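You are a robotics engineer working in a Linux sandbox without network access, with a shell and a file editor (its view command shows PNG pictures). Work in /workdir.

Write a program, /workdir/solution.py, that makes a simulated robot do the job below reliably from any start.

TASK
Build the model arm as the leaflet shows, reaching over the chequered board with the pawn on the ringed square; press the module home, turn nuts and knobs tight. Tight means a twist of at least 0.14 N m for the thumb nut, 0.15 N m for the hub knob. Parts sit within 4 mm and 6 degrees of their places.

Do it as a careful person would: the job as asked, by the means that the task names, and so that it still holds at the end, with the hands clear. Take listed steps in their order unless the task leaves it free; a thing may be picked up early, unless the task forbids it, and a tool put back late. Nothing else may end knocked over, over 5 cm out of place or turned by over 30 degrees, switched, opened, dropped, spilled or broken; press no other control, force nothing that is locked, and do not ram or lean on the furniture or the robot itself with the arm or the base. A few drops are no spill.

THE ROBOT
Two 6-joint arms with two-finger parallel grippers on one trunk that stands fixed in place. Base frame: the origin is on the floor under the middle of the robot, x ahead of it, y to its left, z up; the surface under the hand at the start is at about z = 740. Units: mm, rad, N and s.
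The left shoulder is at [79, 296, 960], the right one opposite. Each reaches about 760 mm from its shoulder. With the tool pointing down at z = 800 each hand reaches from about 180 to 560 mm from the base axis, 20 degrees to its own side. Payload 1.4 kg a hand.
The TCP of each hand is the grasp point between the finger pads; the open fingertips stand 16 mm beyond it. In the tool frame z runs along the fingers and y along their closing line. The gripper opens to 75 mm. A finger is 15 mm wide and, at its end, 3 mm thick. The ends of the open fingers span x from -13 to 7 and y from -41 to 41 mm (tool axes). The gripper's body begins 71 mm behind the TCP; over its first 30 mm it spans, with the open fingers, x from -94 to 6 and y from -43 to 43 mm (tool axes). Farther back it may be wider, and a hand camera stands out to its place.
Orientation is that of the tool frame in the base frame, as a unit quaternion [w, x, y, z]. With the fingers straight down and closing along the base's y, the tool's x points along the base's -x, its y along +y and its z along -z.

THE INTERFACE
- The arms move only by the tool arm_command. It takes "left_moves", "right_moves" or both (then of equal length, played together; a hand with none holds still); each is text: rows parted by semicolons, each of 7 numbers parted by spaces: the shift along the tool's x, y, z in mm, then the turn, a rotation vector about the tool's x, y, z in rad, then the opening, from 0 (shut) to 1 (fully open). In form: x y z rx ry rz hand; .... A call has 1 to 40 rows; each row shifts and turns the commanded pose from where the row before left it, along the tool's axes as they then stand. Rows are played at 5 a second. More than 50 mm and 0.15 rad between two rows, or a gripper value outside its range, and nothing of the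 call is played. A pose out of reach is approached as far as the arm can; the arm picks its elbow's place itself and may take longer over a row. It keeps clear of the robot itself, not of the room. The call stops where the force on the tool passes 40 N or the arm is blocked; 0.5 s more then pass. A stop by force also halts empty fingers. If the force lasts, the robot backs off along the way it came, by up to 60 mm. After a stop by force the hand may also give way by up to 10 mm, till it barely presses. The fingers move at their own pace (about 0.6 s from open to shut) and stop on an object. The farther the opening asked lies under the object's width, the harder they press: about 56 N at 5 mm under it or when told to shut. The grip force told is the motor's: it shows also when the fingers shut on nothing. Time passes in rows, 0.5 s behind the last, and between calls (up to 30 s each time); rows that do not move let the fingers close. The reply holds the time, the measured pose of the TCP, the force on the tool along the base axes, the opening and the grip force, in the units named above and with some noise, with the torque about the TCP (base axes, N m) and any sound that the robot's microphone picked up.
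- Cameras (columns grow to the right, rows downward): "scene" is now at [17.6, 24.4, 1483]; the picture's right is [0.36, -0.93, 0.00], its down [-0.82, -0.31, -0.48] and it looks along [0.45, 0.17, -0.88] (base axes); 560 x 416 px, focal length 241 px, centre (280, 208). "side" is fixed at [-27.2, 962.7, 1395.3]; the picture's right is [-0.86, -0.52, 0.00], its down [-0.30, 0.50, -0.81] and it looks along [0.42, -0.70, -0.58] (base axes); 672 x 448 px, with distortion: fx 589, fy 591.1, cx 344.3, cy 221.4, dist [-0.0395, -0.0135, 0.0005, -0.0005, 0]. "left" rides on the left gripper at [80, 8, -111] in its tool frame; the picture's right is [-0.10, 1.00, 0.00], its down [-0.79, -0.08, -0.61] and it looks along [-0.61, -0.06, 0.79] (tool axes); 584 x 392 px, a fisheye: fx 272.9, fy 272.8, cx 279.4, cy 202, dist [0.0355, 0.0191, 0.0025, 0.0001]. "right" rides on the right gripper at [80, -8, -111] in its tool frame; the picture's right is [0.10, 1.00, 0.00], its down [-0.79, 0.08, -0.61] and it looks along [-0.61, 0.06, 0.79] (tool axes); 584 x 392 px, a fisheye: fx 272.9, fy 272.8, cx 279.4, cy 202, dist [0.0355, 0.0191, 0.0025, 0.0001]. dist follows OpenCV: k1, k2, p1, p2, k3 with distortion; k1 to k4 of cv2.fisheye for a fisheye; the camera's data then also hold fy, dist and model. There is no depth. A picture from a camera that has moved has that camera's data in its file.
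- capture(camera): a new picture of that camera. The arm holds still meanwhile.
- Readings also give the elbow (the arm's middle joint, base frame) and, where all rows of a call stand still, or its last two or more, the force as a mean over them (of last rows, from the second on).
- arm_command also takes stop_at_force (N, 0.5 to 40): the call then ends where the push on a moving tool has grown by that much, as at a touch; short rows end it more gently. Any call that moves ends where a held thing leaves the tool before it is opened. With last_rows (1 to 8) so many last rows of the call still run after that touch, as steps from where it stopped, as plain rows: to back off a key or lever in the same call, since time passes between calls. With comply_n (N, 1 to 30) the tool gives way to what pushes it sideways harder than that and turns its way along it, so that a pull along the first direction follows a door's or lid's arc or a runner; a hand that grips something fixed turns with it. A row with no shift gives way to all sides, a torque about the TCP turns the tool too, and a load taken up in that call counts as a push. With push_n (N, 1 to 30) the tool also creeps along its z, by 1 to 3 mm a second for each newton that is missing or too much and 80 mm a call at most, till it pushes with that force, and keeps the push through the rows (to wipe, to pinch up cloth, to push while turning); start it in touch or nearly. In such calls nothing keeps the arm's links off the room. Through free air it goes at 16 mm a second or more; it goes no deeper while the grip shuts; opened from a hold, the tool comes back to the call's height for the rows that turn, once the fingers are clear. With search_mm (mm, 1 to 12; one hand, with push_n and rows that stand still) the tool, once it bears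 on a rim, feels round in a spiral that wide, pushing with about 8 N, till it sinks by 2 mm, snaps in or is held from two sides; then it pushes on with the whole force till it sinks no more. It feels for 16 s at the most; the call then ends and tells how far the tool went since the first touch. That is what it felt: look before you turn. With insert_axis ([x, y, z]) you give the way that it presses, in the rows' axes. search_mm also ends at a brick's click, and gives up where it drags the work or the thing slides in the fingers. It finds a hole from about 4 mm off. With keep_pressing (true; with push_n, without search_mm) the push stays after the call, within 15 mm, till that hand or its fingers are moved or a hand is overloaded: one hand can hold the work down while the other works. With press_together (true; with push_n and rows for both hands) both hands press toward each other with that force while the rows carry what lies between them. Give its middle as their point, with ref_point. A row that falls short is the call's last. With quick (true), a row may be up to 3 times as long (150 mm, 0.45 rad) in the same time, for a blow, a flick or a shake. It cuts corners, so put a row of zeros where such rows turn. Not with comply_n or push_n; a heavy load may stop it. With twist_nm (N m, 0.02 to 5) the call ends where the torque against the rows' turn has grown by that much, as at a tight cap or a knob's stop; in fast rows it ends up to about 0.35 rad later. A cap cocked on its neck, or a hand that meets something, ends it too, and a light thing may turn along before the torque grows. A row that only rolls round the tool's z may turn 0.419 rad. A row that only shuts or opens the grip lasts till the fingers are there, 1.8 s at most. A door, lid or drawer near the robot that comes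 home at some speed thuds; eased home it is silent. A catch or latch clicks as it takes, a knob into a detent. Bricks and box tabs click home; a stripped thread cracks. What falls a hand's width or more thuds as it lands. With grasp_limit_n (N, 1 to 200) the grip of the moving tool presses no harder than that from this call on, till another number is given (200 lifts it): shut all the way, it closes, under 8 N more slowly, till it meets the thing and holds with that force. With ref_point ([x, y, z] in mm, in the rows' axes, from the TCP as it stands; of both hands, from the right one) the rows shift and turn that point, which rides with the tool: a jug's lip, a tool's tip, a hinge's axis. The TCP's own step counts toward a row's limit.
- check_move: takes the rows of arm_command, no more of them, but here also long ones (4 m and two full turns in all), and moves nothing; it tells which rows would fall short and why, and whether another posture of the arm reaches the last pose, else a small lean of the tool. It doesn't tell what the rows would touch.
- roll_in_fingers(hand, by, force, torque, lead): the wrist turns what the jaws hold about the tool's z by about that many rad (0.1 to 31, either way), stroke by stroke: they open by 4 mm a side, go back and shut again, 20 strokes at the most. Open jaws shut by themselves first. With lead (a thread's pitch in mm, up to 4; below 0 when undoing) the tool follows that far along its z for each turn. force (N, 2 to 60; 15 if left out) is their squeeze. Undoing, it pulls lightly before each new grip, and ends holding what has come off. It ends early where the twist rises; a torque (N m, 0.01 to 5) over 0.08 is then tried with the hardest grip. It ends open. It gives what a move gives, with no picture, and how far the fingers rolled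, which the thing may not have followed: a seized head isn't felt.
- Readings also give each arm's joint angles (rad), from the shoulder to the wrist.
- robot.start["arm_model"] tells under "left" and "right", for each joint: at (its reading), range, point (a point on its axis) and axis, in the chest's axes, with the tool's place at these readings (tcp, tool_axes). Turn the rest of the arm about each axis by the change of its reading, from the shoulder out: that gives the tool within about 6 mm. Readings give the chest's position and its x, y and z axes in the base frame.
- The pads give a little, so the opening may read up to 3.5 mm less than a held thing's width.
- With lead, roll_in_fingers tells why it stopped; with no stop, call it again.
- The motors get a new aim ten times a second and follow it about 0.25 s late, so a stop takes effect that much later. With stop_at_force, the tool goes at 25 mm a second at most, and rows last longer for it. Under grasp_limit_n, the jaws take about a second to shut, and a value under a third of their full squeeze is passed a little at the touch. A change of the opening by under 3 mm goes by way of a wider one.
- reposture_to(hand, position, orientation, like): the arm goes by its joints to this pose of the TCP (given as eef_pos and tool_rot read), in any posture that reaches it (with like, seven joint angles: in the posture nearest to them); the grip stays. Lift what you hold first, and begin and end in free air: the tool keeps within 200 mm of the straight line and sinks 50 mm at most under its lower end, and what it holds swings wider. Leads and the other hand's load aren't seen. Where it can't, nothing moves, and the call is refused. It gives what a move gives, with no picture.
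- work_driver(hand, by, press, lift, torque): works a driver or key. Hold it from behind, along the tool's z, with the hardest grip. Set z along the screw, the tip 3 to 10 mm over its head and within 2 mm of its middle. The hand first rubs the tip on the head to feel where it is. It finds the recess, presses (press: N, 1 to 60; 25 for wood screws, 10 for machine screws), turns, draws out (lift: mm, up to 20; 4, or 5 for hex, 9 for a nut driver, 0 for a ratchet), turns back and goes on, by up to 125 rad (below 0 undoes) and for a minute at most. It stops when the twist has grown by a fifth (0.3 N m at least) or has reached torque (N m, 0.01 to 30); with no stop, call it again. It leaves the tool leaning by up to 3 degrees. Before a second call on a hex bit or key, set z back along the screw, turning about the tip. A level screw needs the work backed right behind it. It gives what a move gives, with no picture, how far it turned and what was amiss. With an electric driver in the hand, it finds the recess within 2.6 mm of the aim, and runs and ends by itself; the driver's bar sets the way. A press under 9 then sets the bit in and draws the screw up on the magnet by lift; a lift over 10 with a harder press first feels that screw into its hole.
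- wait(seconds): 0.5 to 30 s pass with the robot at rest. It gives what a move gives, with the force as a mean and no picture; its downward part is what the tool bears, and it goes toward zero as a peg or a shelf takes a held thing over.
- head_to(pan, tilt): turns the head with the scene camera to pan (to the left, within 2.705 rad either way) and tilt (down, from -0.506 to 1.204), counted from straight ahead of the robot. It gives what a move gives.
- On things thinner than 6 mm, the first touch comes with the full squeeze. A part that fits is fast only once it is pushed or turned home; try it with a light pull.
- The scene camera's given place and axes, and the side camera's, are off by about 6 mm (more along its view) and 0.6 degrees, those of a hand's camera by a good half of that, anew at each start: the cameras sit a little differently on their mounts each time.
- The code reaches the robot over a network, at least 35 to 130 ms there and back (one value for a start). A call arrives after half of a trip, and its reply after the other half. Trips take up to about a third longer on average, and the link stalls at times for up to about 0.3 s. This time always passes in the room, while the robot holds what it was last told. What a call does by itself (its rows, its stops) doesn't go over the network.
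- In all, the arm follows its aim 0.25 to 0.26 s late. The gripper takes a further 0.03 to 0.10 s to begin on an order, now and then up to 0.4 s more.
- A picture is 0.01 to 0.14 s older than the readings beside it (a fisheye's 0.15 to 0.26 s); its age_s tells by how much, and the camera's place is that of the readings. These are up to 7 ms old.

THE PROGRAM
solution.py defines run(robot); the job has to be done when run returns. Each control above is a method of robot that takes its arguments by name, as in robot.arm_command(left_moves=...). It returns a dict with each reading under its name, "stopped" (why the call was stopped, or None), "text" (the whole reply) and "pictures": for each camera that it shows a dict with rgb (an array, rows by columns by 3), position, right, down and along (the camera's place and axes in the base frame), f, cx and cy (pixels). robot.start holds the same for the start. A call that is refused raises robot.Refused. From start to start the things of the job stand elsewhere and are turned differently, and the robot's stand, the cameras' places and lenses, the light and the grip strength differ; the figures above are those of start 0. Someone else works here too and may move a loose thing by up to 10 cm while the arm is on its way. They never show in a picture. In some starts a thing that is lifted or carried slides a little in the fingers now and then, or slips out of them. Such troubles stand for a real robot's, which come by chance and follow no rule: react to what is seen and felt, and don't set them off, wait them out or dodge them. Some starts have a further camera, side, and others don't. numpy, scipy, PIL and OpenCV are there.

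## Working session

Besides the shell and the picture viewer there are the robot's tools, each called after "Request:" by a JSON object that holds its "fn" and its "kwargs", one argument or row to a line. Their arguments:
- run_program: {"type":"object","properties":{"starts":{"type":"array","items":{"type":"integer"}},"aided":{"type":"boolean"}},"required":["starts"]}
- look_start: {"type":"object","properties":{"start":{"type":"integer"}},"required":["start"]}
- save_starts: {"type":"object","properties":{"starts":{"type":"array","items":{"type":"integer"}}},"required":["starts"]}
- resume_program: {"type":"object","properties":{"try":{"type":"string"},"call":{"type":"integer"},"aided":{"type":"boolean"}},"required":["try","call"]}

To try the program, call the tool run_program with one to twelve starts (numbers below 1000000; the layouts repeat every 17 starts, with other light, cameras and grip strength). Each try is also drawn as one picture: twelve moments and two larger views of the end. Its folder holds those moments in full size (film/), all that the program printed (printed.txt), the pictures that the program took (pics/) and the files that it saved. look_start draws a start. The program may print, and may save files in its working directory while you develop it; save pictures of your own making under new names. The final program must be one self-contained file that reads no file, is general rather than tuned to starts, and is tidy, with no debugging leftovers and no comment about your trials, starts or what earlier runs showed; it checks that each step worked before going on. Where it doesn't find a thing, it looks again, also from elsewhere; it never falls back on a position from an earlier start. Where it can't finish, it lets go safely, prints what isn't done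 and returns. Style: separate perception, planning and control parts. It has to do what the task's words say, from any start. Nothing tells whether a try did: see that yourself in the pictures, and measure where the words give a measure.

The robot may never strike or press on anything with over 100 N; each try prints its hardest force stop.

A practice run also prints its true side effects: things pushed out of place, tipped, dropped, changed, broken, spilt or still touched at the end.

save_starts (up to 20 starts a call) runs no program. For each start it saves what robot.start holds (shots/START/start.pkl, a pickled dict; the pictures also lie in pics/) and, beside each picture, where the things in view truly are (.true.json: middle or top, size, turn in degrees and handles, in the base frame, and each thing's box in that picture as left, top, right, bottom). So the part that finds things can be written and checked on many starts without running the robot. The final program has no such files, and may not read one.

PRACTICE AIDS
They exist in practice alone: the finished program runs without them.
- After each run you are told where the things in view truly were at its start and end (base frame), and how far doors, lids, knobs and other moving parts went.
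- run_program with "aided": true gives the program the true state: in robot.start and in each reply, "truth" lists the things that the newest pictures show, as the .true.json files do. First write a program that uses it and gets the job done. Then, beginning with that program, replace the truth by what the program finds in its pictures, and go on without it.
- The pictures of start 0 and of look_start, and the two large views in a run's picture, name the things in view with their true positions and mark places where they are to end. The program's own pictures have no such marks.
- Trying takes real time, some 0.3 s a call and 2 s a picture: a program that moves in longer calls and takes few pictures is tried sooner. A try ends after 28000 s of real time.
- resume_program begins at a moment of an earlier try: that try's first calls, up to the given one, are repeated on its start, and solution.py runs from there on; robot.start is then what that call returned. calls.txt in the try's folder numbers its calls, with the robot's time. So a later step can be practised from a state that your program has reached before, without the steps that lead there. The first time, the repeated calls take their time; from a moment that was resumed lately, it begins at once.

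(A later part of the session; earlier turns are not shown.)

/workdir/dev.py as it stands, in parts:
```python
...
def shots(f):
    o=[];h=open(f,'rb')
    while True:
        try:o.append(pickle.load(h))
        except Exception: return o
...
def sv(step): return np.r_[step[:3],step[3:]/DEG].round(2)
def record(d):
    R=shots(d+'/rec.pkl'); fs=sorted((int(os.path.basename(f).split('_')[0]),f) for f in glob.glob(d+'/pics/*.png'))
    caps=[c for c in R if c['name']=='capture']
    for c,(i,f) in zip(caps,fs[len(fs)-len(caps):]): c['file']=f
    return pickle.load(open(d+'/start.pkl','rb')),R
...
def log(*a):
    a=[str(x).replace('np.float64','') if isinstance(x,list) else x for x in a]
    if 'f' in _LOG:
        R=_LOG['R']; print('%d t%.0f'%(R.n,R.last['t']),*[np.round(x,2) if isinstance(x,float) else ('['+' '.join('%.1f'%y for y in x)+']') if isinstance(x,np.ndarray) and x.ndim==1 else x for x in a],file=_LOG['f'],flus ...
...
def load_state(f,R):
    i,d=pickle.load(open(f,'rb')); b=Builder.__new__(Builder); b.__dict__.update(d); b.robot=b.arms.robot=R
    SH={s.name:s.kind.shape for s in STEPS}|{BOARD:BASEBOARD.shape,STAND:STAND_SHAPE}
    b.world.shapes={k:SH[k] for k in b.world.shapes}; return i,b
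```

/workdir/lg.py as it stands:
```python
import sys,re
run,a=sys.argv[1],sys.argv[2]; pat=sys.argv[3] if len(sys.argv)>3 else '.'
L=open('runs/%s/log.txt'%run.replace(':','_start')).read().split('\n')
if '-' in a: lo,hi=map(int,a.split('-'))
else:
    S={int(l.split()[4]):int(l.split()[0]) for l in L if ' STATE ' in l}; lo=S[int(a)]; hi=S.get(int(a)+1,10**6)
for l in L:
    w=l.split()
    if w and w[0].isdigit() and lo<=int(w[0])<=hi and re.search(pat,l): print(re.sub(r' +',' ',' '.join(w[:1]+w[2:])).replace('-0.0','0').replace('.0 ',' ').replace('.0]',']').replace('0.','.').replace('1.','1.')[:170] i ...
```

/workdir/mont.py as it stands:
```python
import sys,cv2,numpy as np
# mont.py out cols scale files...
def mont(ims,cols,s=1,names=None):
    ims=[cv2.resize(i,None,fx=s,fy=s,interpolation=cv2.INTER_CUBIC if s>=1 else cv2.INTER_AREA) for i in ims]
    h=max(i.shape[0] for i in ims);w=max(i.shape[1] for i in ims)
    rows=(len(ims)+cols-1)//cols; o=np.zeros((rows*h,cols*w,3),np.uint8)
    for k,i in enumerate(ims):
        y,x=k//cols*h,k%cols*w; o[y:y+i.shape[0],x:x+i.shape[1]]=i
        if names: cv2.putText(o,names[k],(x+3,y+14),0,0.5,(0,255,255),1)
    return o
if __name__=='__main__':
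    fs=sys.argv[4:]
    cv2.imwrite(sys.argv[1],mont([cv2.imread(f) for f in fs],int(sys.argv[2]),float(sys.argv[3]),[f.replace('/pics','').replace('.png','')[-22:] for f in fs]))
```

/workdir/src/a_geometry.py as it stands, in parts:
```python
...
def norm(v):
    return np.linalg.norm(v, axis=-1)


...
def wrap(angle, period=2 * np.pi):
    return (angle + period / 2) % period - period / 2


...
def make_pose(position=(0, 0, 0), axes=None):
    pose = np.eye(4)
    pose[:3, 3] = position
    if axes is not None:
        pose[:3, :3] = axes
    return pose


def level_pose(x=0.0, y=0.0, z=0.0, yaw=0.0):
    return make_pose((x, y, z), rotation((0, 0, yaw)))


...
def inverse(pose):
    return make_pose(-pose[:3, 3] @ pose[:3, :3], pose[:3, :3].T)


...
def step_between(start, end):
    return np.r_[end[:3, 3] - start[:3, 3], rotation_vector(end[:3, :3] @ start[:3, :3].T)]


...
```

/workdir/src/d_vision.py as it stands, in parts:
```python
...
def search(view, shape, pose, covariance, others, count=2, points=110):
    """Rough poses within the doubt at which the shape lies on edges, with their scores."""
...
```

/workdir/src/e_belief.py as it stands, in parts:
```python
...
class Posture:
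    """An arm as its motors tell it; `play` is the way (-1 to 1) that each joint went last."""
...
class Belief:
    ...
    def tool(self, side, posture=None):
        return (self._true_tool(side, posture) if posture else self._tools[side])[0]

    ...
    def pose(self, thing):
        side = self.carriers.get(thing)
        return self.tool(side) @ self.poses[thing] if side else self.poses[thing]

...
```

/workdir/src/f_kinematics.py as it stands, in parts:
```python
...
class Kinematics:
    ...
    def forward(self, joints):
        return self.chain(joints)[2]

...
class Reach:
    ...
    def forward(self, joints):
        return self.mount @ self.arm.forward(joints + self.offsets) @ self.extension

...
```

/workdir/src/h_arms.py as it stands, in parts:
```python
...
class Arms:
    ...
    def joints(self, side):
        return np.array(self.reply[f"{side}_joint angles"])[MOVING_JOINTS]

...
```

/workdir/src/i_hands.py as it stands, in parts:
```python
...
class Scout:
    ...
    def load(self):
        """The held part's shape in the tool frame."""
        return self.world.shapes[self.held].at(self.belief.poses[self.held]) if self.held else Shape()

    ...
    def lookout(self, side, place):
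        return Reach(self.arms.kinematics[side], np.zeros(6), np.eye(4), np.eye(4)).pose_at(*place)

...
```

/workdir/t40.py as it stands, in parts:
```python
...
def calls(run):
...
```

```bash
cd /workdir; cat > t51.py <<'E'
from t40 import *
import re
def data(n,run='014'):
    d='runs/%s_start%d'%(run,n); st,RR=record(d); tb=[t for t in st['truth'] if 'cheq' in t['name']][0]
    f=sorted(glob.glob(d+'/state_*.pkl'),key=lambda s:int(s.split('_')[-1][:-4]))[5]; i,b=load_state(f,None)
    TB=level_pose(*tb['centre'][:2],740,tb['yaw']*DEG); N={int(a):int(c) for a,c in re.findall(r'(\d+) t\d+ +see baseboard \S+ n(\d+)',open(d+'/log.txt').read())}
    last=st; at={}
    for c in RR:
        if c['name']=='capture':
            t=[t for t in c['reply'].get('truth') or [] if 'cheq' in t['name']]
            if not t or (t[0]['centre']==tb['centre'] and t[0]['yaw']==tb['yaw']): at[c['n']]=c['kw']['camera'],last
        else: last=c['reply']
    out={s:[] for s in SIDES}
    for k,thing,vp,fp,sup,_ in shots(d+'/fits.pkl'):
        if thing==BOARD and sup>.7 and k in at and N[k]>500:
            s,r=at[k]; K=b.arms.kinematics[s]; j=np.array(r[s+'_joint angles'])[MOVING_JOINTS]; R=make_pose(r[s+'_eef_pos'],K.forward(j)[:3,:3])
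            out[s].append((k,j,R,TB@inverse(fp)@vp@inverse(b.belief.poses[CAMERAS[s]]),N[k]))
    return b,out
if __name__=='__main__':
    for n,s in ((9,'left'),(11,'right')):
        b,o=data(n); K=b.arms.kinematics[s]
        for k,j,R,T,N in o[s][:30]: print(k,N,j,sv(step_between(R,T)).round(1),(K.joints(T)-j),(R[:3,3]-K.forward(j)[:3,3]).round(1))
E
python t51.py
```

```text
5 1477 [0.66 0.64 1.16 1.2  1.57 0.01] [ 4.6 15.9 -4.9  3.9  4.7 -2.2] [-0.03  0.1  -0.14  0.14 -0.   -0.07] [ 0.1  0.5 -0. ]
7 1060 [0.61 0.87 0.78 1.1  1.57 0.  ] [  0.5  15.6 -12.7   4.2   4.7  -2.7] [-0.02  0.14 -0.23  0.2  -0.01 -0.07] [-0.1  0.3  0.3]
9 544 [0.78 0.39 1.6  1.3  1.57 0.  ] [ 9.4 14.2  2.3  3.7  4.6 -1.9] [-0.04  0.08 -0.09  0.11  0.01 -0.08] [ 0.4  0.2 -0.1]
11 676 [0.09 0.38 1.61 1.29 1.57 0.  ] [ 2.6  1.2  4.4 -0.4  5.5 -2.3] [-0.    0.1  -0.12  0.12 -0.01 -0.05] [ 0.2  0.3 -0.3]
21 1495 [0.09 0.64 1.16 1.2  1.57 0.  ] [-2.2  1.8 -2.3  0.3  5.7 -2.5] [-0.    0.11 -0.17  0.16 -0.01 -0.05] [0.1 0.1 0.2]
24 1101 [0.17 0.86 0.8  1.09 1.57 0.  ] [ -4.6   6.7 -10.3   1.6   6.   -2.4] [-0.01  0.17 -0.29  0.23 -0.01 -0.05] [-0.3  0.4 -0.4]
33 1097 [-0.61  0.38  1.59  1.31  1.57  0.  ] [  5.5 -13.1   5.   -4.1   3.6  -2.3] [ 0.04  0.07 -0.09  0.11 -0.02 -0.01] [-0.3  0.1  0.2]
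36 658 [0.42 0.5  1.95 0.59 1.57 0.46] [ 0.7 12.  -0.8  2.2  5.3 -2.4] [-0.03  0.07 -0.1   0.13 -0.01 -0.07] [0.3 0.1 0.1]
43 578 [ 0.77  1.19  0.6   1.23  1.57 -0.72] [ 2.6 23.6 -8.4  4.4  4.6 -2.4] [-0.03   nan   nan   nan -0.   -0.08] [ 0.   0.4 -0.3]
50 602 [ 0.75  1.17  0.58  1.25  1.57 -0.75] [ 0.7 22.7 -9.5  4.3  4.7 -2.5] [-0.03   nan   nan   nan -0.   -0.08] [-0.   0.   0.2]
52 1112 [ 0.76  0.42  2.11  0.51  1.57 -0.61] [ 6.5 17.5 -3.5  4.2  4.6 -2.6] [-0.05  0.07 -0.08  0.12 -0.   -0.09] [ 0.   0.5 -0.3]
59 1163 [0.53 0.95 1.04 1.03 1.57 0.6 ] [ 0.  14.6 -4.4  3.   5.2 -2.7] [-0.02  0.12 -0.19  0.18 -0.   -0.07] [ 0.   0.3 -0.2]
72 914 [0.49 0.87 1.23 0.95 1.56 0.59] [ 0.5 13.6 -4.7  2.8  5.4 -2.7] [-0.02  0.1  -0.16  0.16 -0.   -0.07] [-0.7  0.1 -0.3]
81 903 [ 0.58  0.64  1.68  0.71  1.58 -0.91] [ 4.  12.9 -4.5  3.1  5.2 -2.5] [-0.03  0.08 -0.11  0.14 -0.01 -0.08] [-0.1  0.4 -0.4]
93 751 [ 0.53  0.67  1.59  0.77  1.57 -0.97] [ 3.  11.8 -5.5  2.9  5.4 -2.6] [-0.03  0.09 -0.12  0.14 -0.01 -0.07] [-0.3  0.1 -0.5]
95 871 [0.85 0.79 1.45 0.79 1.57 0.43] [ 8.2 22.  -4.9  4.8  4.4 -2.5] [-0.04  0.08 -0.11  0.14 -0.   -0.09] [-0.9  0.3 -0.7]
103 851 [ 0.56  0.67  1.54  0.82  1.57 -0.94] [ 3.1 12.1 -4.3  3.2  5.2 -2.6] [-0.03  0.08 -0.12  0.14 -0.   -0.07] [-0.3  0.2 -0.1]
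119 940 [ 0.49  0.64  1.61  0.79  1.48 -1.13] [ 2.6 11.1 -5.8  2.7  5.1 -2.5] [-0.03  0.09 -0.12  0.14 -0.   -0.07] [-0.3  0.1 -0.5]
121 671 [0.06 0.34 1.97 0.73 1.57 1.23] [-3.1  0.6 -1.8  0.   5.6 -2.6] [-0.    0.08 -0.1   0.12 -0.01 -0.05] [ 0.   0.4 -0.1]
128 860 [ 0.45  1.06  0.75  1.22  1.58 -1.04] [-1.6 12.5 -7.4  2.7  5.7 -2.4] [-0.02  0.2  -0.36  0.27 -0.   -0.06] [-0.1  0.1 -0.3]
138 931 [ 0.42  1.06  0.64  1.3   1.58 -1.06] [-4.1 11.5 -9.3  2.6  5.6 -2.4] [-0.02   nan   nan   nan -0.   -0.06] [-0.2  0.3 -0.2]
159 650 [0.35 1.04 0.71 1.15 1.62 0.42] [-6.4 12.4 -8.   2.5  5.8 -2.5] [-0.02  0.2  -0.36  0.27 -0.   -0.06] [-0.5  0.3 -0.7]
13 1399 [ 0.66  0.64  1.16  1.21  1.57 -0.  ] [-3.1 12.9  1.7  3.4 -4.   2.8] [ 0.03 -0.08  0.12 -0.13 -0.01 -0.02] [-0.2  0.1 -0.3]
15 1474 [0.61 0.87 0.77 1.11 1.57 0.  ] [-5.2 11.7  5.9  2.5 -4.5  3.2] [ 0.03 -0.12  0.21 -0.18 -0.   -0.03] [ 0.3 -0.4 -0.9]
19 1538 [0.09 0.39 1.6  1.29 1.57 0.01] [ 1.   4.  -3.1  1.9 -5.7  2.7] [ 0.01 -0.09  0.11 -0.12 -0.02 -0.04] [-0.  -0.  -0.1]
22 1561 [0.09 0.63 1.17 1.21 1.57 0.  ] [-0.6  2.7  3.3  1.  -5.6  2.9] [ 0.   -0.11  0.16 -0.15 -0.02 -0.04] [ 0.3 -0.1  0.1]
25 812 [0.17 0.86 0.78 1.11 1.57 0.  ] [-2.6  0.9  7.9  0.5 -5.3  2.8] [ 0.   -0.15  0.25 -0.2  -0.01 -0.05] [-0.2 -0.2 -0.1]
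```

```bash
cd /workdir; cat > t52.py <<'E'
from t40 import *
S=[]
for n in (0,1,2,3,4,6,7,8,9,10,11,12):
    d='runs/014_start%d'%n; f=sorted(glob.glob(d+'/state_*.pkl'),key=lambda s:int(s.split('_')[-1][:-4]))[2]
    i,b=load_state(f,None); st=pickle.load(open(d+'/start.pkl','rb')); tb=[t for t in st['truth'] if 'cheq' in t['name']][0]
    S.append((b,level_pose(*tb['centre'][:2],740,tb['yaw']*DEG)@inverse(b.belief.pose(BOARD))))
res=[]
for br,r,z,l in itertools.product((-10,0,10),(300,360,420),(800,870,940),(0,10,20)):
    E=[]
    for b,W in S:
        for s in SIDES:
            P=b.lookout(s,(br,r,z,l)); j=b.arms.kinematics[s].joints(P)
            E.append((W@b.belief.tool(s,Posture(P,j,np.zeros(6),np.zeros(3))))[:3,3]-P[:3,3])
    E=np.array(E); res.append((norm(E.std(0)),(br,r,z,l),E.mean(0),E.std(0)))
for x in sorted(res,key=lambda x:x[0])[:6]: print(x)
K=b.arms.kinematics['left']; print(K.rest,K.tool[:3,3],K.base,K.lengths)
E
python t52.py
```

```text
(np.float64(1.309325669921402), (0, 360, 940, 0), array([0.51, 0.18, 1.19]), array([1.08, 0.48, 0.56]))
(np.float64(1.3530876708842772), (0, 420, 940, 0), array([0.53, 0.14, 0.91]), array([1.01, 0.72, 0.54]))
(np.float64(1.4703709389216062), (0, 360, 870, 0), array([0.78, 0.12, 1.15]), array([1.22, 0.6 , 0.56]))
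(np.float64(1.483343435788432), (0, 300, 940, 0), array([0.51, 0.21, 1.29]), array([1.15, 0.65, 0.68]))
(np.float64(1.4894412839468565), (0, 420, 870, 0), array([0.71, 0.09, 0.91]), array([1.09, 0.86, 0.54]))
(np.float64(1.6075475439221565), (0, 300, 870, 0), array([0.86, 0.16, 1.24]), array([1.31, 0.66, 0.66]))
[0.49 0.19 1.66 1.31 1.57 0.49] [294.4 151.9 969.6] [ 59.8 300.  919.1] [264.03 252.23  74.01]
```

```bash
cd /workdir; cat fl.py | head -12; python fl.py 014:6:8 014:4:7 014:3:11 014:11:1 014:2:14 | cut -c1-1500
```

```text
"""compact feel log"""
import sys,re,subprocess
for a in sys.argv[1:]:
    run,step=a.rsplit(':',1); o=[]
    for l in subprocess.run(['python','lg.py',run,step,'feel|line|truth [^b]|SETBACK|misfit [TF]|==|shut|press'],capture_output=True,text=True).stdout.split('\n')[2:]:
        m=re.match(r'(\d+) (feel r\S+|line) \[(\S+) (\S+) (\S+) (\S+) (\S+) (\S+)\] ?(\S*)',l)
        if m: o.append('%s(%.0f,%.0f,%s%s)%s'%(m[2].replace('feel r','').replace('line','L'),float(m[3]),float(m[4]),m[5],' y%.0f'%float(m[8]) if abs(float(m[8]))>2 else '','f%.0f'%float(m[9]) if m[9] and abs(float(m[9]))>2.5 else ''))
        elif l: o.append('\n'+re.sub(r' in board.*?yaw',' yaw',l).split(' board [')[0][:110]+' ')
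    print(a,' '.join(o).replace('-0,','0,'))
014:6:8 
401 shut 32.4 34 [-.9 0 -2.1 -.2 .1 0]  
404 truth shoulder horn err [-.8 -.6 .8 .9] yaw 2 tilt 1  L(1,0,8) L(0,0,3) 0(1,0,28.1) 1.5(1,2,28) 2.5(5,-2,29.9) 3.5(4,-3,31 y4) 4.5(4,-3,33.3) 5.5(-2,-1,32.8 y-8) 6.5(-7,-1,29.9) 0(2,-1,29.2) 1.5(3,1,31.4 y-2) 2.5(5,-2,33.5) 3.5(5,-3,35.1 y4) 4.5(4,-2,38) 5.5(-2,-1,38.5 y-8) 6.5(-7,-1,35.1) 0(1,-1,33.6) 1.5(4,0,34.6) 2.5(4,-1,36.6) 3.5(6,-4,38.3 y4) 4.5(2,-2,38.8) 5.5(1,-1,41 y-8) 6.5(-6,0,37.3) 0(0,-1,36) 1.5(1,2,34.8) 2.5(4,-2,35.4) 3.5(4,-4,37.3 y4) 4.5(4,-2,40.2) 5.5(-1,-2,42.8 y-8) 6.5(-6,-1,39.7) 0(1,-1,38.1) 1.5(3,0,39.7) 2.5(5,-1,40.9) 3.5(5,-2,42.4 y4) 4.5(4,-2,45.1) 5.5(0,-1,46.9 y-8) 6.5(-6,-1,44.5) 0(2,0,42.9) 
446 truth shoulder horn err [-.5 .3 1.1 1.5] yaw -1 tilt 1  L(-2,0,2.5) L(-1,0,3) 0(0,0,26.7) 0(2,0,19.4) 0(2,0,14.8) 1.5(1,2,12.9) 2.5(0,0,7.6) 0(0,0,.6) 
458 misfit True [.3 .3 .3 0]  
458 truth shoulder horn err [0 .2 .5 1.7] yaw -2 tilt 0  
458 == upper arm [('left', (.2), (20, 0, 'y', 31, 1.2, (.0), 0, .0), 8)] 
014:4:7 
283 shut 20.3 21 [-1.7 .1 -4.5 .1 .2 .1]  L(-2,-1,3.2) L(0,0,3.8) 0(1,0,6.5) 1.5(3,0,7.5) 2.5(5,-1,9.6) 3.5(5,-1,10.9) 4.5(3,-3,12.5) 5.5(-2,-3,10.8) 6.5(-5,1,7.2) 0(2,0,6.8) 1.5(4,0,8.4) 2.5(6,0,9.6) 3.5(6,-1,9.7) 4.5(4,-3,11.1) 5.5(0,-2,10.5) 6.5(-4,0,7.1) 0(2,1,6.7) 1.5(5,0,8.1) 2.5(6,0,9.9) 3.5(6,-2,11.1) 4.5(5,-3,12.2) 5.5(0,-3,11.4) 6.5(-5,1,7.2) 0(2,0,6.6) 1.5(5,0,7.8) 2.5(6,-1,8.2) 3.5(7,-1,9.2) 4.5(5,-3,10.3) 5.5(0,-3,9.3) 6.5(-3,1,7.2) 0(3,1,6.6) 1.5(4,0,7.5) 2.5(6,0,9.1) 3.5(7,-2,11.3) 4.5(6,-3,12.9) 5.5(-1,-3,11.1) 6.5(-4,-1,7.3) 0(3,0,6.8) L(-2,1,3.6) L(1,0,5) L(0,-1,2.9) L(1,-1,4.1) L(-1,0,1.4) 0(1,0,6.5) 1.5(2,0,6.7) 2.5(1,0,6.4) 3.5(0,0,.4) 
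341 misfit True [.5 2 .8 0]  
425 misfit False [1 2.2 1.3 0]  
425 == shoulder horn [('left', (.1), (0, 0, 'any', 34, 1.2, 0, 0, .0), 8)] 
014:3:11 
732 shut 29.8 30 [1.8 1.1 -.4 .1 -0 -.1]  
735 truth first counterweight err [.8 -.2 1.6 -0] yaw -118 tilt 2  L(4,-2,2.1) L(4,0,2.4) L(4,0,1.2) L(3,0,-.1) 0(4,1,34.8) 1.5(5,0,35.1) 2.5(6,0,35.6) 3.5(6,-1,35.1) 4.5(4,-2,35.3) 5.5(1,-3,35.2) 6.5(0,-1,34.5) 7.5(1,3,35.3) 8.5(3,6,35.8) 
752 truth first counterweight err [1.5 0 .4 -0] yaw -117 tilt 1  L(2,-3,7.4) L(2,1,6.8) L(3,0,5.3) L(3,0,3) L(3,0,1.7) 0(3,0,33.8) 1.5(1,1,28.7) 0(1,0,18) 0(2,0,7.6) 0(2,0,1.3)f4 1.5(1,0,1) 
767 misfit True [.5 .4 1.2 0]  
767 truth first counterweight err [.8 -.7 .5 -0] yaw -116 tilt 0  
767 == second counterweight [('right', (.6), (0, 0, 'y', 30, 4, 0, 0, .0), 24), ('left', (.0), (0, 0, 'y', 30, 
014:11:1 
52 == battery [('left', (.0), (0, 0, 'x', 32, 9.5, 0, 0, .0), 0)]  
58 shut 31.2 32 [.1 .6 -.4 0 -.1 .1]  L(-2,0,2.8) L(-1,0,1.6) L(-1,0,1.6) L(-1,0,1.9) 0(3,-1,6.8) 1.5(4,0,7.4) 2.5(6,-1,7.8) 3.5(5,-2,7.5) 4.5(5,-1,8) 5.5(1,-2,8.2 y-4) 6.5(-2,0,7.2) 7.5(-4,3,8.3 y5) 8.5(-2,6,8 y2) L(-3,-2,4.8) L(0,0,4) 0(2,-1,7.3) 1.5(2,1,6.6) 2.5(3,-1,6.9) 3.5(2,-1,7.1 y2) 4.5(2,-3,7.4) 5.5(-1,-1,6.8 y-4) 6.5(-2,-3,6.2) 7.5(-1,0,7 y5) 8.5(-2,5,8.6 y3) L(-1,0,4.9) L(-1,0,4.4) L(0,0,1.9) 0(1,-1,6) 1.5(0,0,3.5) 0(0,0,1.9) 1.5(0,0,1.8) 2.5(0,0,1.7) 
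105 misfit True [.3 .4 .4 .1]  
105 == driver 
014:2:14 
834 == elbow horn [('right', (2.2), (0, 0, 'any', 34, 1.2, 0, 0, .0), 45)]  
841 shut 32.6 34 [1.5 .4 -1.3 .1 -.5 -.5]  
844 truth elbow horn err [-2.1 -1 .4 -.8] yaw -180 tilt 2  L(-1,2,9.2) L(1,1,6.9) L(0,0,5.6) L(0,0,2.1) 0(2,1,26.5) 0(4,2,21.6) 1.5(1,1,19.2) 0(7,3,19.9)f4 1.5(3,2,18.6) 2.5(4,1,17.8 y2) 3.5(4,1,18.1 y5) 4.5(6,-1,18.3) 5.5(4,1,18.3 y-8)f3 6.5(2,1,18.3)f4 7.5(2,4,18 y9)f4 8.5(3,5,17.8 y4)f4 
864 truth elbow horn err [-1.5 -1.1 .7 -.4] yaw -178 tilt 1  L(-1,0,7.5) L(0,0,7.1) L(0,1,6.6) L(1,0,4.8) L(-1,-1,-.6) 0(0,1,22.1) 0(0,0,11.2) 0(4,-1,6.8) 1.5(0,-4,1.5) 0(4,-2,2.8)f4 1.5(3,-4,.7 y-2) 
879 misfit True [.5 0 1.9 .8]  
879 truth elbow horn err [-1.1 -.9 1.1 -1] yaw -178 tilt 0  
879 == forearm [('right', (.7), (15, 0, 'y', 29, 1.2, (.0), 0, .0), 24)] 
```

```bash
cd /workdir; for r in 016 017; do echo $r; cut -c1-150 runs/${r}_start1/log.txt | sed 's/ \[[-0-9. ]*\]$//' | tail -n 44 | head -36; done; grep -h -m1 TEXT runs/016_start1/log.txt
```

```text
016
2 t450 -0.325 20.1 T 0.07 [0.4 0.1 -2.1]
6 t457 -0.496 20.5 T 0.07 [1.1 -0.1 -1.7]
10 t464 -0.515 20.1 T 0.05 [0.9 0.5 -1.5]
14 t471 -0.506 20.1 T 0.04 [0.3 0.2 -2.5]
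18 t478   TEXT stopped in row 4 (left hand): the torque grew by the amount asked; the commanded pose is now the measured one
18 t478 0.586 20.1 T -0.08 [-0.4 0.5 -1.0]
21 t481 1.838 20.5 T 0.0 [0.3 0.3 -2.0]
22 t482 1.836 20.5 T 0.02 [0.3 0.2 -2.1]
23 t482 1.831 20.5 T 0.06 [0.1 0.5 -2.0]
24 t483 1.813 20.5 T 0.13 [-0.2 0.7 -2.2]
25 t484 1.805 20.5 T 0.11 [0.3 0.6 -1.9]
26 t485 1.780 20.5 T 0.07 [0.0 0.0 -2.3]
27 t486 1.766 20.5 T 0.06 [0.1 0.2 -2.0]
28 t486 1.749 20.5 T 0.12 [-0.1 0.7 -2.3]
29 t487 1.737 20.5 T 0.11 [0.2 0.7 -2.0]
30 t488 1.719 20.5 T 0.16 [-0.1 0.8 -2.3]
31 t489 1.700 20.5 T 0.12 [-0.4 1.0 -2.3]
32 t490 1.684 20.5 T 0.22 [-0.4 1.3 -2.6]
33 t490 1.672 20.5 T 0.22 [-0.5 1.4 -2.6]
34 t491 1.663 20.5 T 0.11 [-0.1 0.8 -2.4]
35 t492 1.651 20.5 T 0.23 [-0.6 0.3 -2.6]
36 t493 1.611 20.5 T 0.14 [-0.2 0.9 -2.4]
37 t494 1.569 20.5 T 0.16 [-0.5 0.7 -2.6]
38 t494 1.538 20.5 T 0.14 [-0.2 0.9 -2.5]
39 t495 1.496 20.5 T 0.16 [-0.6 0.7 -2.5]
40 t496 1.456 20.5 T 0.23 [-0.4 0.8 -2.7]
41 t497 1.421 20.5 T 0.19 [0.1 0.9 -2.6]
42 t498 1.375 20.5 T 0.33 [-1.0 1.4 -2.9]
43 t498 1.335 20.5 T 0.26 [-1.0 0.7 -2.7]
44 t499 1.306 20.5 T 0.26 [-0.5 0.8 -2.8]
45 t500 1.267 20.5 T 0.23 [-0.6 0.6 -2.8]
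46 t501 1.232 20.5 T 0.21 [-0.1 0.7 -2.7]
47 t501 1.196 20.5 T 0.23 [-0.3 0.7 -2.8]
017
2 t450 -0.325 20.1 T 0.07 [0.4 0.1 -2.1]
6 t457 -0.496 20.5 T 0.07 [1.1 -0.1 -1.7]
10 t464 -0.515 20.1 T 0.05 [0.9 0.5 -1.5]
14 t471 -0.506 20.1 T 0.04 [0.3 0.2 -2.5]
18 t478   TEXT stopped in row 4 (left hand): the torque grew by the amount asked; the commanded pose is now the measured one
18 t478 0.586 20.1 T -0.08 [-0.4 0.5 -1.0]
21 t481 1.838 20.5 T 0.0 [0.3 0.3 -2.0]
22 t482 1.656 20.5 T 0.19 [-0.1 1.0 -2.5]
23 t483 1.463 20.5 T 0.26 [-0.8 1.6 -2.6]
24 t484 1.271 20.5 T 0.22 [-0.4 1.0 -2.9]
25 t485 1.091 20.5 T 0.37 [-0.4 0.9 -3.1]
26 t486 0.913 20.5 T 0.36 [0.1 1.0 -3.3]
27 t487 0.745 20.5 T 0.49 [0.1 0.9 -3.5]
28 t488 0.560 20.9 T 0.54 [1.2 1.0 -3.8]
29 t489 0.363 20.1 T 0.28 [-0.5 1.0 -3.7]
30 t490 0.201 19.4 T 0.3 [1.0 0.7 -4.1]
31 t491 0.054 19.4 T 0.65 [1.1 0.3 -4.2]
34 t494 1.662 20.1 T -0.07 [0.5 -0.5 -2.2]
35 t495 1.510 19.8 T 0.26 [-0.5 -0.8 -2.4]
36 t496 1.335 20.1 T 0.54 [-0.6 -0.1 -2.8]
37 t497 1.140 20.9 T 0.41 [0.2 1.7 -2.8]
38 t498 0.929 20.1 T 0.25 [-0.1 0.7 -3.0]
39 t499 0.752 19.4 T 0.34 [1.2 1.7 -3.3]
40 t500 0.621 19.4 T 0.68 [0.7 1.6 -3.5]
41 t502 0.440 19.8 T 0.82 [2.2 1.7 -3.6]
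42 t502 0.246 20.5 T 0.54 [0.2 0.8 -3.8]
43 t503 0.051 20.5 T 0.38 [-0.7 0.3 -4.0]
44 t504 -0.154 19.8 T 0.15 [1.1 0.4 -3.8]
47 t508 1.712 20.5 T 0.05 [0.6 -0.5 -2.2]
48 t509 1.553 20.5 T 0.47 [-0.6 1.3 -2.7]
49 t510 1.335 20.1 T 0.12 [-0.8 1.4 -2.9]
50 t511 1.175 19.4 T 0.43 [0.3 2.8 -3.2]
51 t512 1.009 20.1 T 0.67 [0.7 3.3 -3.4]
52 t513 0.808 20.9 T 0.43 [0.2 1.2 -3.6]
53 t514 0.599 20.1 T 0.16 [-0.6 1.0 -3.7]
54 t515 0.447 19.4 T 0.49 [0.8 1.4 -3.7]
18 t478   TEXT stopped in row 4 (left hand): the torque grew by the amount asked; the commanded pose is now the measured one
```

```bash
cd /workdir; cat > yaws.py <<'E'
from dev import *
import re
for d in sorted(glob.glob('runs/%s_start*'%sys.argv[1]),key=lambda s:int(s.split('start')[1])):
    S={int(a):int(b) for a,b in re.findall(r'STATE (\d+) (\d+)',open(d+'/log.txt').read())}
    if max(S.values())<12: continue
    T={}; o=[]
    for c in shots(d+'/rec.pkl'):
        for t in c['reply'].get('truth') or []: T[t['name']]=t
        i=S.get(c['n'],0)
        if i in (8,10,11,14,16,17,20):
            y=T['chequered baseboard']['yaw']; o.append('%d:'%i+','.join('%d'%wrap(T[k]['yaw']-y+a,360) for k,a,f in (('shoulder servo',0,5),('upper arm',0,10),('elbow servo',0,14),('forearm',90,16)) if i>=f))
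    print(d[5:],'  '.join(o))
E
python yaws.py 014
```

```text
014_start1 8:-1  10:-1,-1  11:-1,-2  14:-1,-2,-2  16:-1,-2,-2,-4
014_start2 8:0  10:0,0  11:0,2  14:0,1,1  16:0,2,2,1  17:0,2,2,6
014_start3 8:-1  10:-1,-5  11:0,-3  14:0,-3,-3  16:0,-3,-3,-3  17:0,-4,-3,-5  20:0,-3,-3,-5
014_start6 8:0  10:0,0  11:-1,-1  14:-1,-1,-2  16:-1,-1,-1,-2  17:-1,-2,-3,-4
014_start7 8:0  10:0,-1  11:0,-1  14:0,-1,-1  16:0,-1,-1,0
014_start8 8:0  10:0,-2  11:0,0  14:1,2,1  16:1,1,1,0  17:0,1,2,7
014_start10 8:0  10:0,-1  11:-1,-7  14:-1,-7,-7  16:0,-6,-6,-7  17:0,-8,-8,-9
```

```bash
cd /workdir; grep -h TEXT runs/014_*/log.txt | sed 's/.*TEXT //; s/stops so far: [0-9]*, the hardest at [0-9]* N//; s/[0-9.]\+/N/g' | sort | uniq -c | sort -rn | cut -c1-420 | head -14; grep -h 'see baseboard' runs/014_*/log.txt | awk '{split($5,a,"/"); n=substr($6,2)+0; if(n>=300) h[int(a[2]*10)]++} END{for(k in h) print k,h[k]}' | sort -n | tr '\n' ';'
```

```text
    473 
     39 stopped in row N (left hand): the held thing left the tool; the commanded pose is now the measured one
     13  | stopped in row N (left hand): the held thing left the tool; the commanded pose is now the measured one
     12 heard: snap
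      6 stopped in row N (right hand): the held thing left the tool; the commanded pose is now the measured one
      2 left hand out of reach, approached as far as the arm can: row N (row N: the arm would meet the robot's body; short by N mm and N rad)
      2 left hand out of reach, approached as far as the arm can: row N (row N: joint N at its end (N is at the shoulder); short by N mm and N rad)
      2  | stopped in row N (left hand): the force on the tool passed its limit at N N (the readings are from after the stop); the commanded pose is now the measured one
      1 right hand out of reach, approached as far as the arm can: row N (row N: the arm can't take that pose from this posture; short by N mm and N rad)
      1 left hand out of reach, approached as far as the arm can: row N (row N: the arm can't take that pose from this posture; short by N mm and N rad)
0 3;1 42;2 37;3 13;4 3;5 11;6 327;7 259;8 534;9 142;
```

```bash
cd /workdir; python - <<'E'
from t40 import *
for n in (2,3,6,8,10):
    st,RR=record('runs/014_start%d'%n); T={c['n']:c['reply'].get('text','') for c in RR}
    C=calls('014_start%d'%n)
    for a,b in zip(C,C[1:]):
        if 'approached as far' in T[a['n']]: print(n,a['n'],'short',sv(step_between(a['R'],a['P'][-1])).round(1),'next',sv(step_between(b['R'],b['P'][-1])).round(1),'min elbow %.2f max pitch %.2f roll %.2f'%(np.nanmin(a['Q'][:,2]),np.nanmax(a['Q'][:,3]),np.nanmax(abs(a['Q'][:,5]))))
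E
```

```text
3 791 short [ 59.7 323.1  -8.    0.3   1.3 -94.9] next [-3.   1.8 -2.5  1.1  0.4  0.1] min elbow 0.66 max pitch 1.47 roll 1.54
10 2369 short [-12.1   9.1 -51.4  -2.4  -1.  149.8] next [-0.2 -0.2  1.5 -0.5 -0.4 -0. ] min elbow 0.63 max pitch 1.53 roll 1.26
```

```bash
cd /workdir; grep -H 'out of reach, app' runs/014_*/log.txt | sed 's/approached as far as the arm can//; s/runs.014_//' | cut -c1-190; python - <<'E'
from t40 import *
import re
for n in (0,1,3,4,7,9,10,11,12):
    st,RR=record('runs/014_start%d'%n); T={c['n']:c['reply'].get('text','') for c in RR}
    if not any('approached as far' in t for t in T.values()): continue
    for a in calls('014_start%d'%n):
        m=re.search(r'arm can: row (\d+)',T[a['n']])
        if m: k=int(m[1]); print(n,a['n'],k,len(a['P'])-1,a['Q'][k-1],a['Q'][k],a['P'][k][:3,3].round())
E
python lg.py 014:6 19 '==|SETB|FAIL'; ls runs/014_start6/state* | tail -30 | tr '\n' ' '
```

```text
start0/log.txt:35 t67   TEXT left hand out of reach, : row 29 (row 29: the arm would meet the robot's body; short by 4.0 mm and 0.0 rad)
start1/log.txt:60 t113   TEXT left hand out of reach, : row 21 (row 21: the arm would meet the robot's body; short by 6.0 mm and 0.0 rad)
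start10/log.txt:2369 t3391   TEXT left hand out of reach, : row 1 (row 1: joint 4 at its end (1 is at the shoulder); short by 9.0 mm and 0.07 rad)
start3/log.txt:791 t1537   TEXT left hand out of reach, : row 6 (row 6: joint 4 at its end (1 is at the shoulder); short by 8.0 mm and 0.0 rad)
start4/log.txt:45 t77   TEXT right hand out of reach, : row 2 (row 2: the arm can't take that pose from this posture; short by 4.0 mm and 0.07 rad)
start7/log.txt:978 t1917   TEXT left hand out of reach, : row 1 (row 1: the arm can't take that pose from this posture; short by 0.0 mm and 0.052 rad)
0 35 29 30 [ 1.1   0.58  1.78  0.65  1.48 -0.77] [ 1.1   0.59  1.8   0.62  1.48 -0.77] [244. -30. 796.]
1 60 21 22 [ 0.69  0.17  2.48  0.46  1.54 -1.4 ] [ 0.69  0.18  2.5   0.43  1.54 -1.4 ] [262. 182. 785.]
3 791 6 24 [0.66 0.98 0.67 1.46 1.56 0.7 ] [0.66 0.97 0.66 1.47 1.56 0.7 ] [405.  -8. 913.]
4 45 2 6 [ 0.83  1.32  0.4   1.1   1.58 -0.  ] [ 0.83   nan   nan   nan  1.58 -0.  ] [440. 113. 803.]
7 978 1 1 [ 0.53  0.91  0.81  1.11  1.27 -0.79] [ 0.53  0.91  0.81  1.11  1.27 -0.79] [503.  17. 905.]
10 2369 1 22 [ 0.47  0.85  0.8   1.45  1.54 -1.26] [ 0.47  0.94  0.63  1.53  1.57 -1.18] [499. 124. 936.]
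1039 == push rod [('left', (1.3), (55, 0, 'y', 12, 1.2, (1.1), 0, .0), -12), ('left', (.1), (0, 0, 'y', 12, 1.2, (.0), 0, .0), 8)]
1048 SETBACK push rod there is no free way
1048 SETBACK push rod there is no free way
1048 SETBACK push rod there is no free way
1048 SETBACK push rod there is no free way
1048 SETBACK push rod there is no free way
1048 FAIL push rod there is no free way
1048 FAIL recover there is no free way
runs/014_start6/state_1020.pkl runs/014_start6/state_1039.pkl runs/014_start6/state_115.pkl runs/014_start6/state_137.pkl runs/014_start6/state_184.pkl runs/014_start6/state_288.pkl runs/014_start6/state_34.pkl runs/014_start6/state_394.pkl runs/014_start6/state_458.pkl runs/014_start6/state_478.pkl runs/014_start6/state_52.pkl runs/014_start6/state_72.pkl runs/014_start6/state_730.pkl runs/014_start6/state_750.pkl runs/014_start6/state_786.pkl runs/014_start6/state_823.pkl runs/014_start6/state_846.pkl runs/014_start6/state_885.pkl runs/014_start6/state_91.pkl runs/014_start6/state_994.pkl 
```

```bash
cd /workdir; python - <<'E'
from t40 import *
D=pickle.load(open('v/calls.pkl','rb'))
for n,C in D.items():
    C=[c for c in C if c['s']=='left']; X=np.array([sv(step_between(c['R'],c['P'][-1])) for c in C])
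    print(n,[c['n'] for c in C if c['bad']][:6])
    for a in (0,25,50,100,200,300): print('   ',C[a]['n'],np.median(X[a:a+25],0).round(1),X[a:a+25].std(0).round(1))
E
```

```text
1 [60, 416, 421]
    1 [ 0.4  0.2 -0.2 -0.1 -0.2  0.1] [1.1 0.7 2.1 0.2 0.3 0.1]
    54 [ 1.6 -2.5  0.7 -0.6 -0.5 -0. ] [1.7 1.7 3.5 0.4 0.3 0.2]
    86 [ 0.8 -1.4 -0.2 -0.3 -0.1  0.1] [1.4 0.7 3.1 0.2 0.4 0.2]
    186 [ 0.4 -0.7  0.7 -0.3 -0.1  0. ] [1.4 0.7 3.2 0.3 0.4 0.3]
    295 [ 0.3 -0.9  0.7 -0.2 -0.2 -0. ] [1.  0.7 1.5 0.1 0.3 0.2]
    406 [ 2.9 -1.5  0.4 -0.3 -0.5  0. ] [ 3.2  3.4  0.6  1.6  0.9 23.3]
3 [233, 237, 241, 791, 805, 1002]
    1 [ 2.   1.2 -1.9  0.  -0.1  0.2] [1.4 1.  2.5 0.2 0.2 0.1]
    53 [ 1.3  0.2 -0.4 -0.   0.   0.2] [1.5 0.7 1.7 0.2 0.2 0.2]
    83 [ 1.2  0.5 -1.3  0.   0.   0.1] [6.3 1.1 4.2 0.2 1.4 0.2]
    142 [ 2.4  1.6 -3.6  0.1  0.1  0. ] [1.4 2.  7.  0.4 0.5 0.3]
    251 [ 2.8  3.  -2.2  0.8 -0.8  0.1] [0.8 1.2 2.9 0.2 0.3 0.4]
    361 [-3.   2.6 -6.8  0.7 -0.3 -0. ] [3.6 1.4 6.5 0.4 1.  0.3]
6 [263, 965, 970, 975, 980, 985]
    1 [-0.8  0.5 -0.4  0.1  0.  -0.1] [0.8 0.8 1.6 0.2 0.2 0.2]
    71 [-0.2  0.6 -2.1  0.2  0.1 -0.1] [0.9 0.5 2.  0.2 0.2 0.2]
    102 [-0.5 -0.  -2.8 -0.1  0.4  0. ] [5.2 1.2 4.9 0.2 1.2 0.2]
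    158 [ 0.7 -1.  -0.2  0.  -0.1  0. ] [1.1 1.1 2.2 0.2 0.4 0.4]
    267 [ 2.2 -4.8  2.3 -0.6 -0.5 -0.4] [0.6 1.  2.5 0.1 0.3 0.5]
    376 [-1.7  3.4 -1.8 -0.1 -0.2 -0.3] [0.8 1.5 2.4 0.1 0.3 0.3]
7 [239, 243, 251, 256, 350, 354]
    1 [0.8 0.7 0.4 0.1 0.  0.2] [1.7 1.1 2.3 0.2 0.3 0.3]
    72 [ 0.9  0.7 -0.8  0.1  0.1  0.2] [1.3 1.  2.4 0.3 0.2 0.2]
    102 [ 1.1  0.3 -0.9 -0.1 -0.1  0. ] [1.6 3.4 8.8 1.3 0.5 0.4]
    159 [ 1.   0.3  0.3  0.2 -0.3  0.4] [1.3 0.9 2.8 0.1 0.4 0.2]
    270 [ 1.8 -1.  -0.8 -0.4 -0.8 -0.2] [1.4 1.1 2.6 0.2 0.3 0.2]
    380 [ 2.8 -4.2  0.8 -0.4 -0.6 -0.5] [1.7 1.4 3.2 0.3 0.4 0.2]
11 [531]
    1 [-0.1  0.2 -1.6  0.  -0.   0.1] [1.3 1.4 2.5 0.2 0.2 0.2]
    53 [ 0.6 -0.2  1.4  0.  -0.1 -0. ] [1.5 0.9 2.5 0.2 0.4 0.2]
    81 [ 1.7 -0.   1.1 -0.1 -0.2 -0. ] [1.8 1.1 2.2 0.3 0.4 0.3]
    141 [ 0.   1.2 -2.3 -0.2  0.1  0.2] [4.  1.2 5.8 0.3 0.9 0.2]
    250 [-11.4  20.2 -16.9   3.6   3.1   0.7] [ 7.2 12.1  9.6  1.9  2.1  0.7]
    354 [-4.   0.4 -4.8  0.3  0.3  0.6] [ 5.5 12.8 10.1  2.1  1.6  0.5]
```

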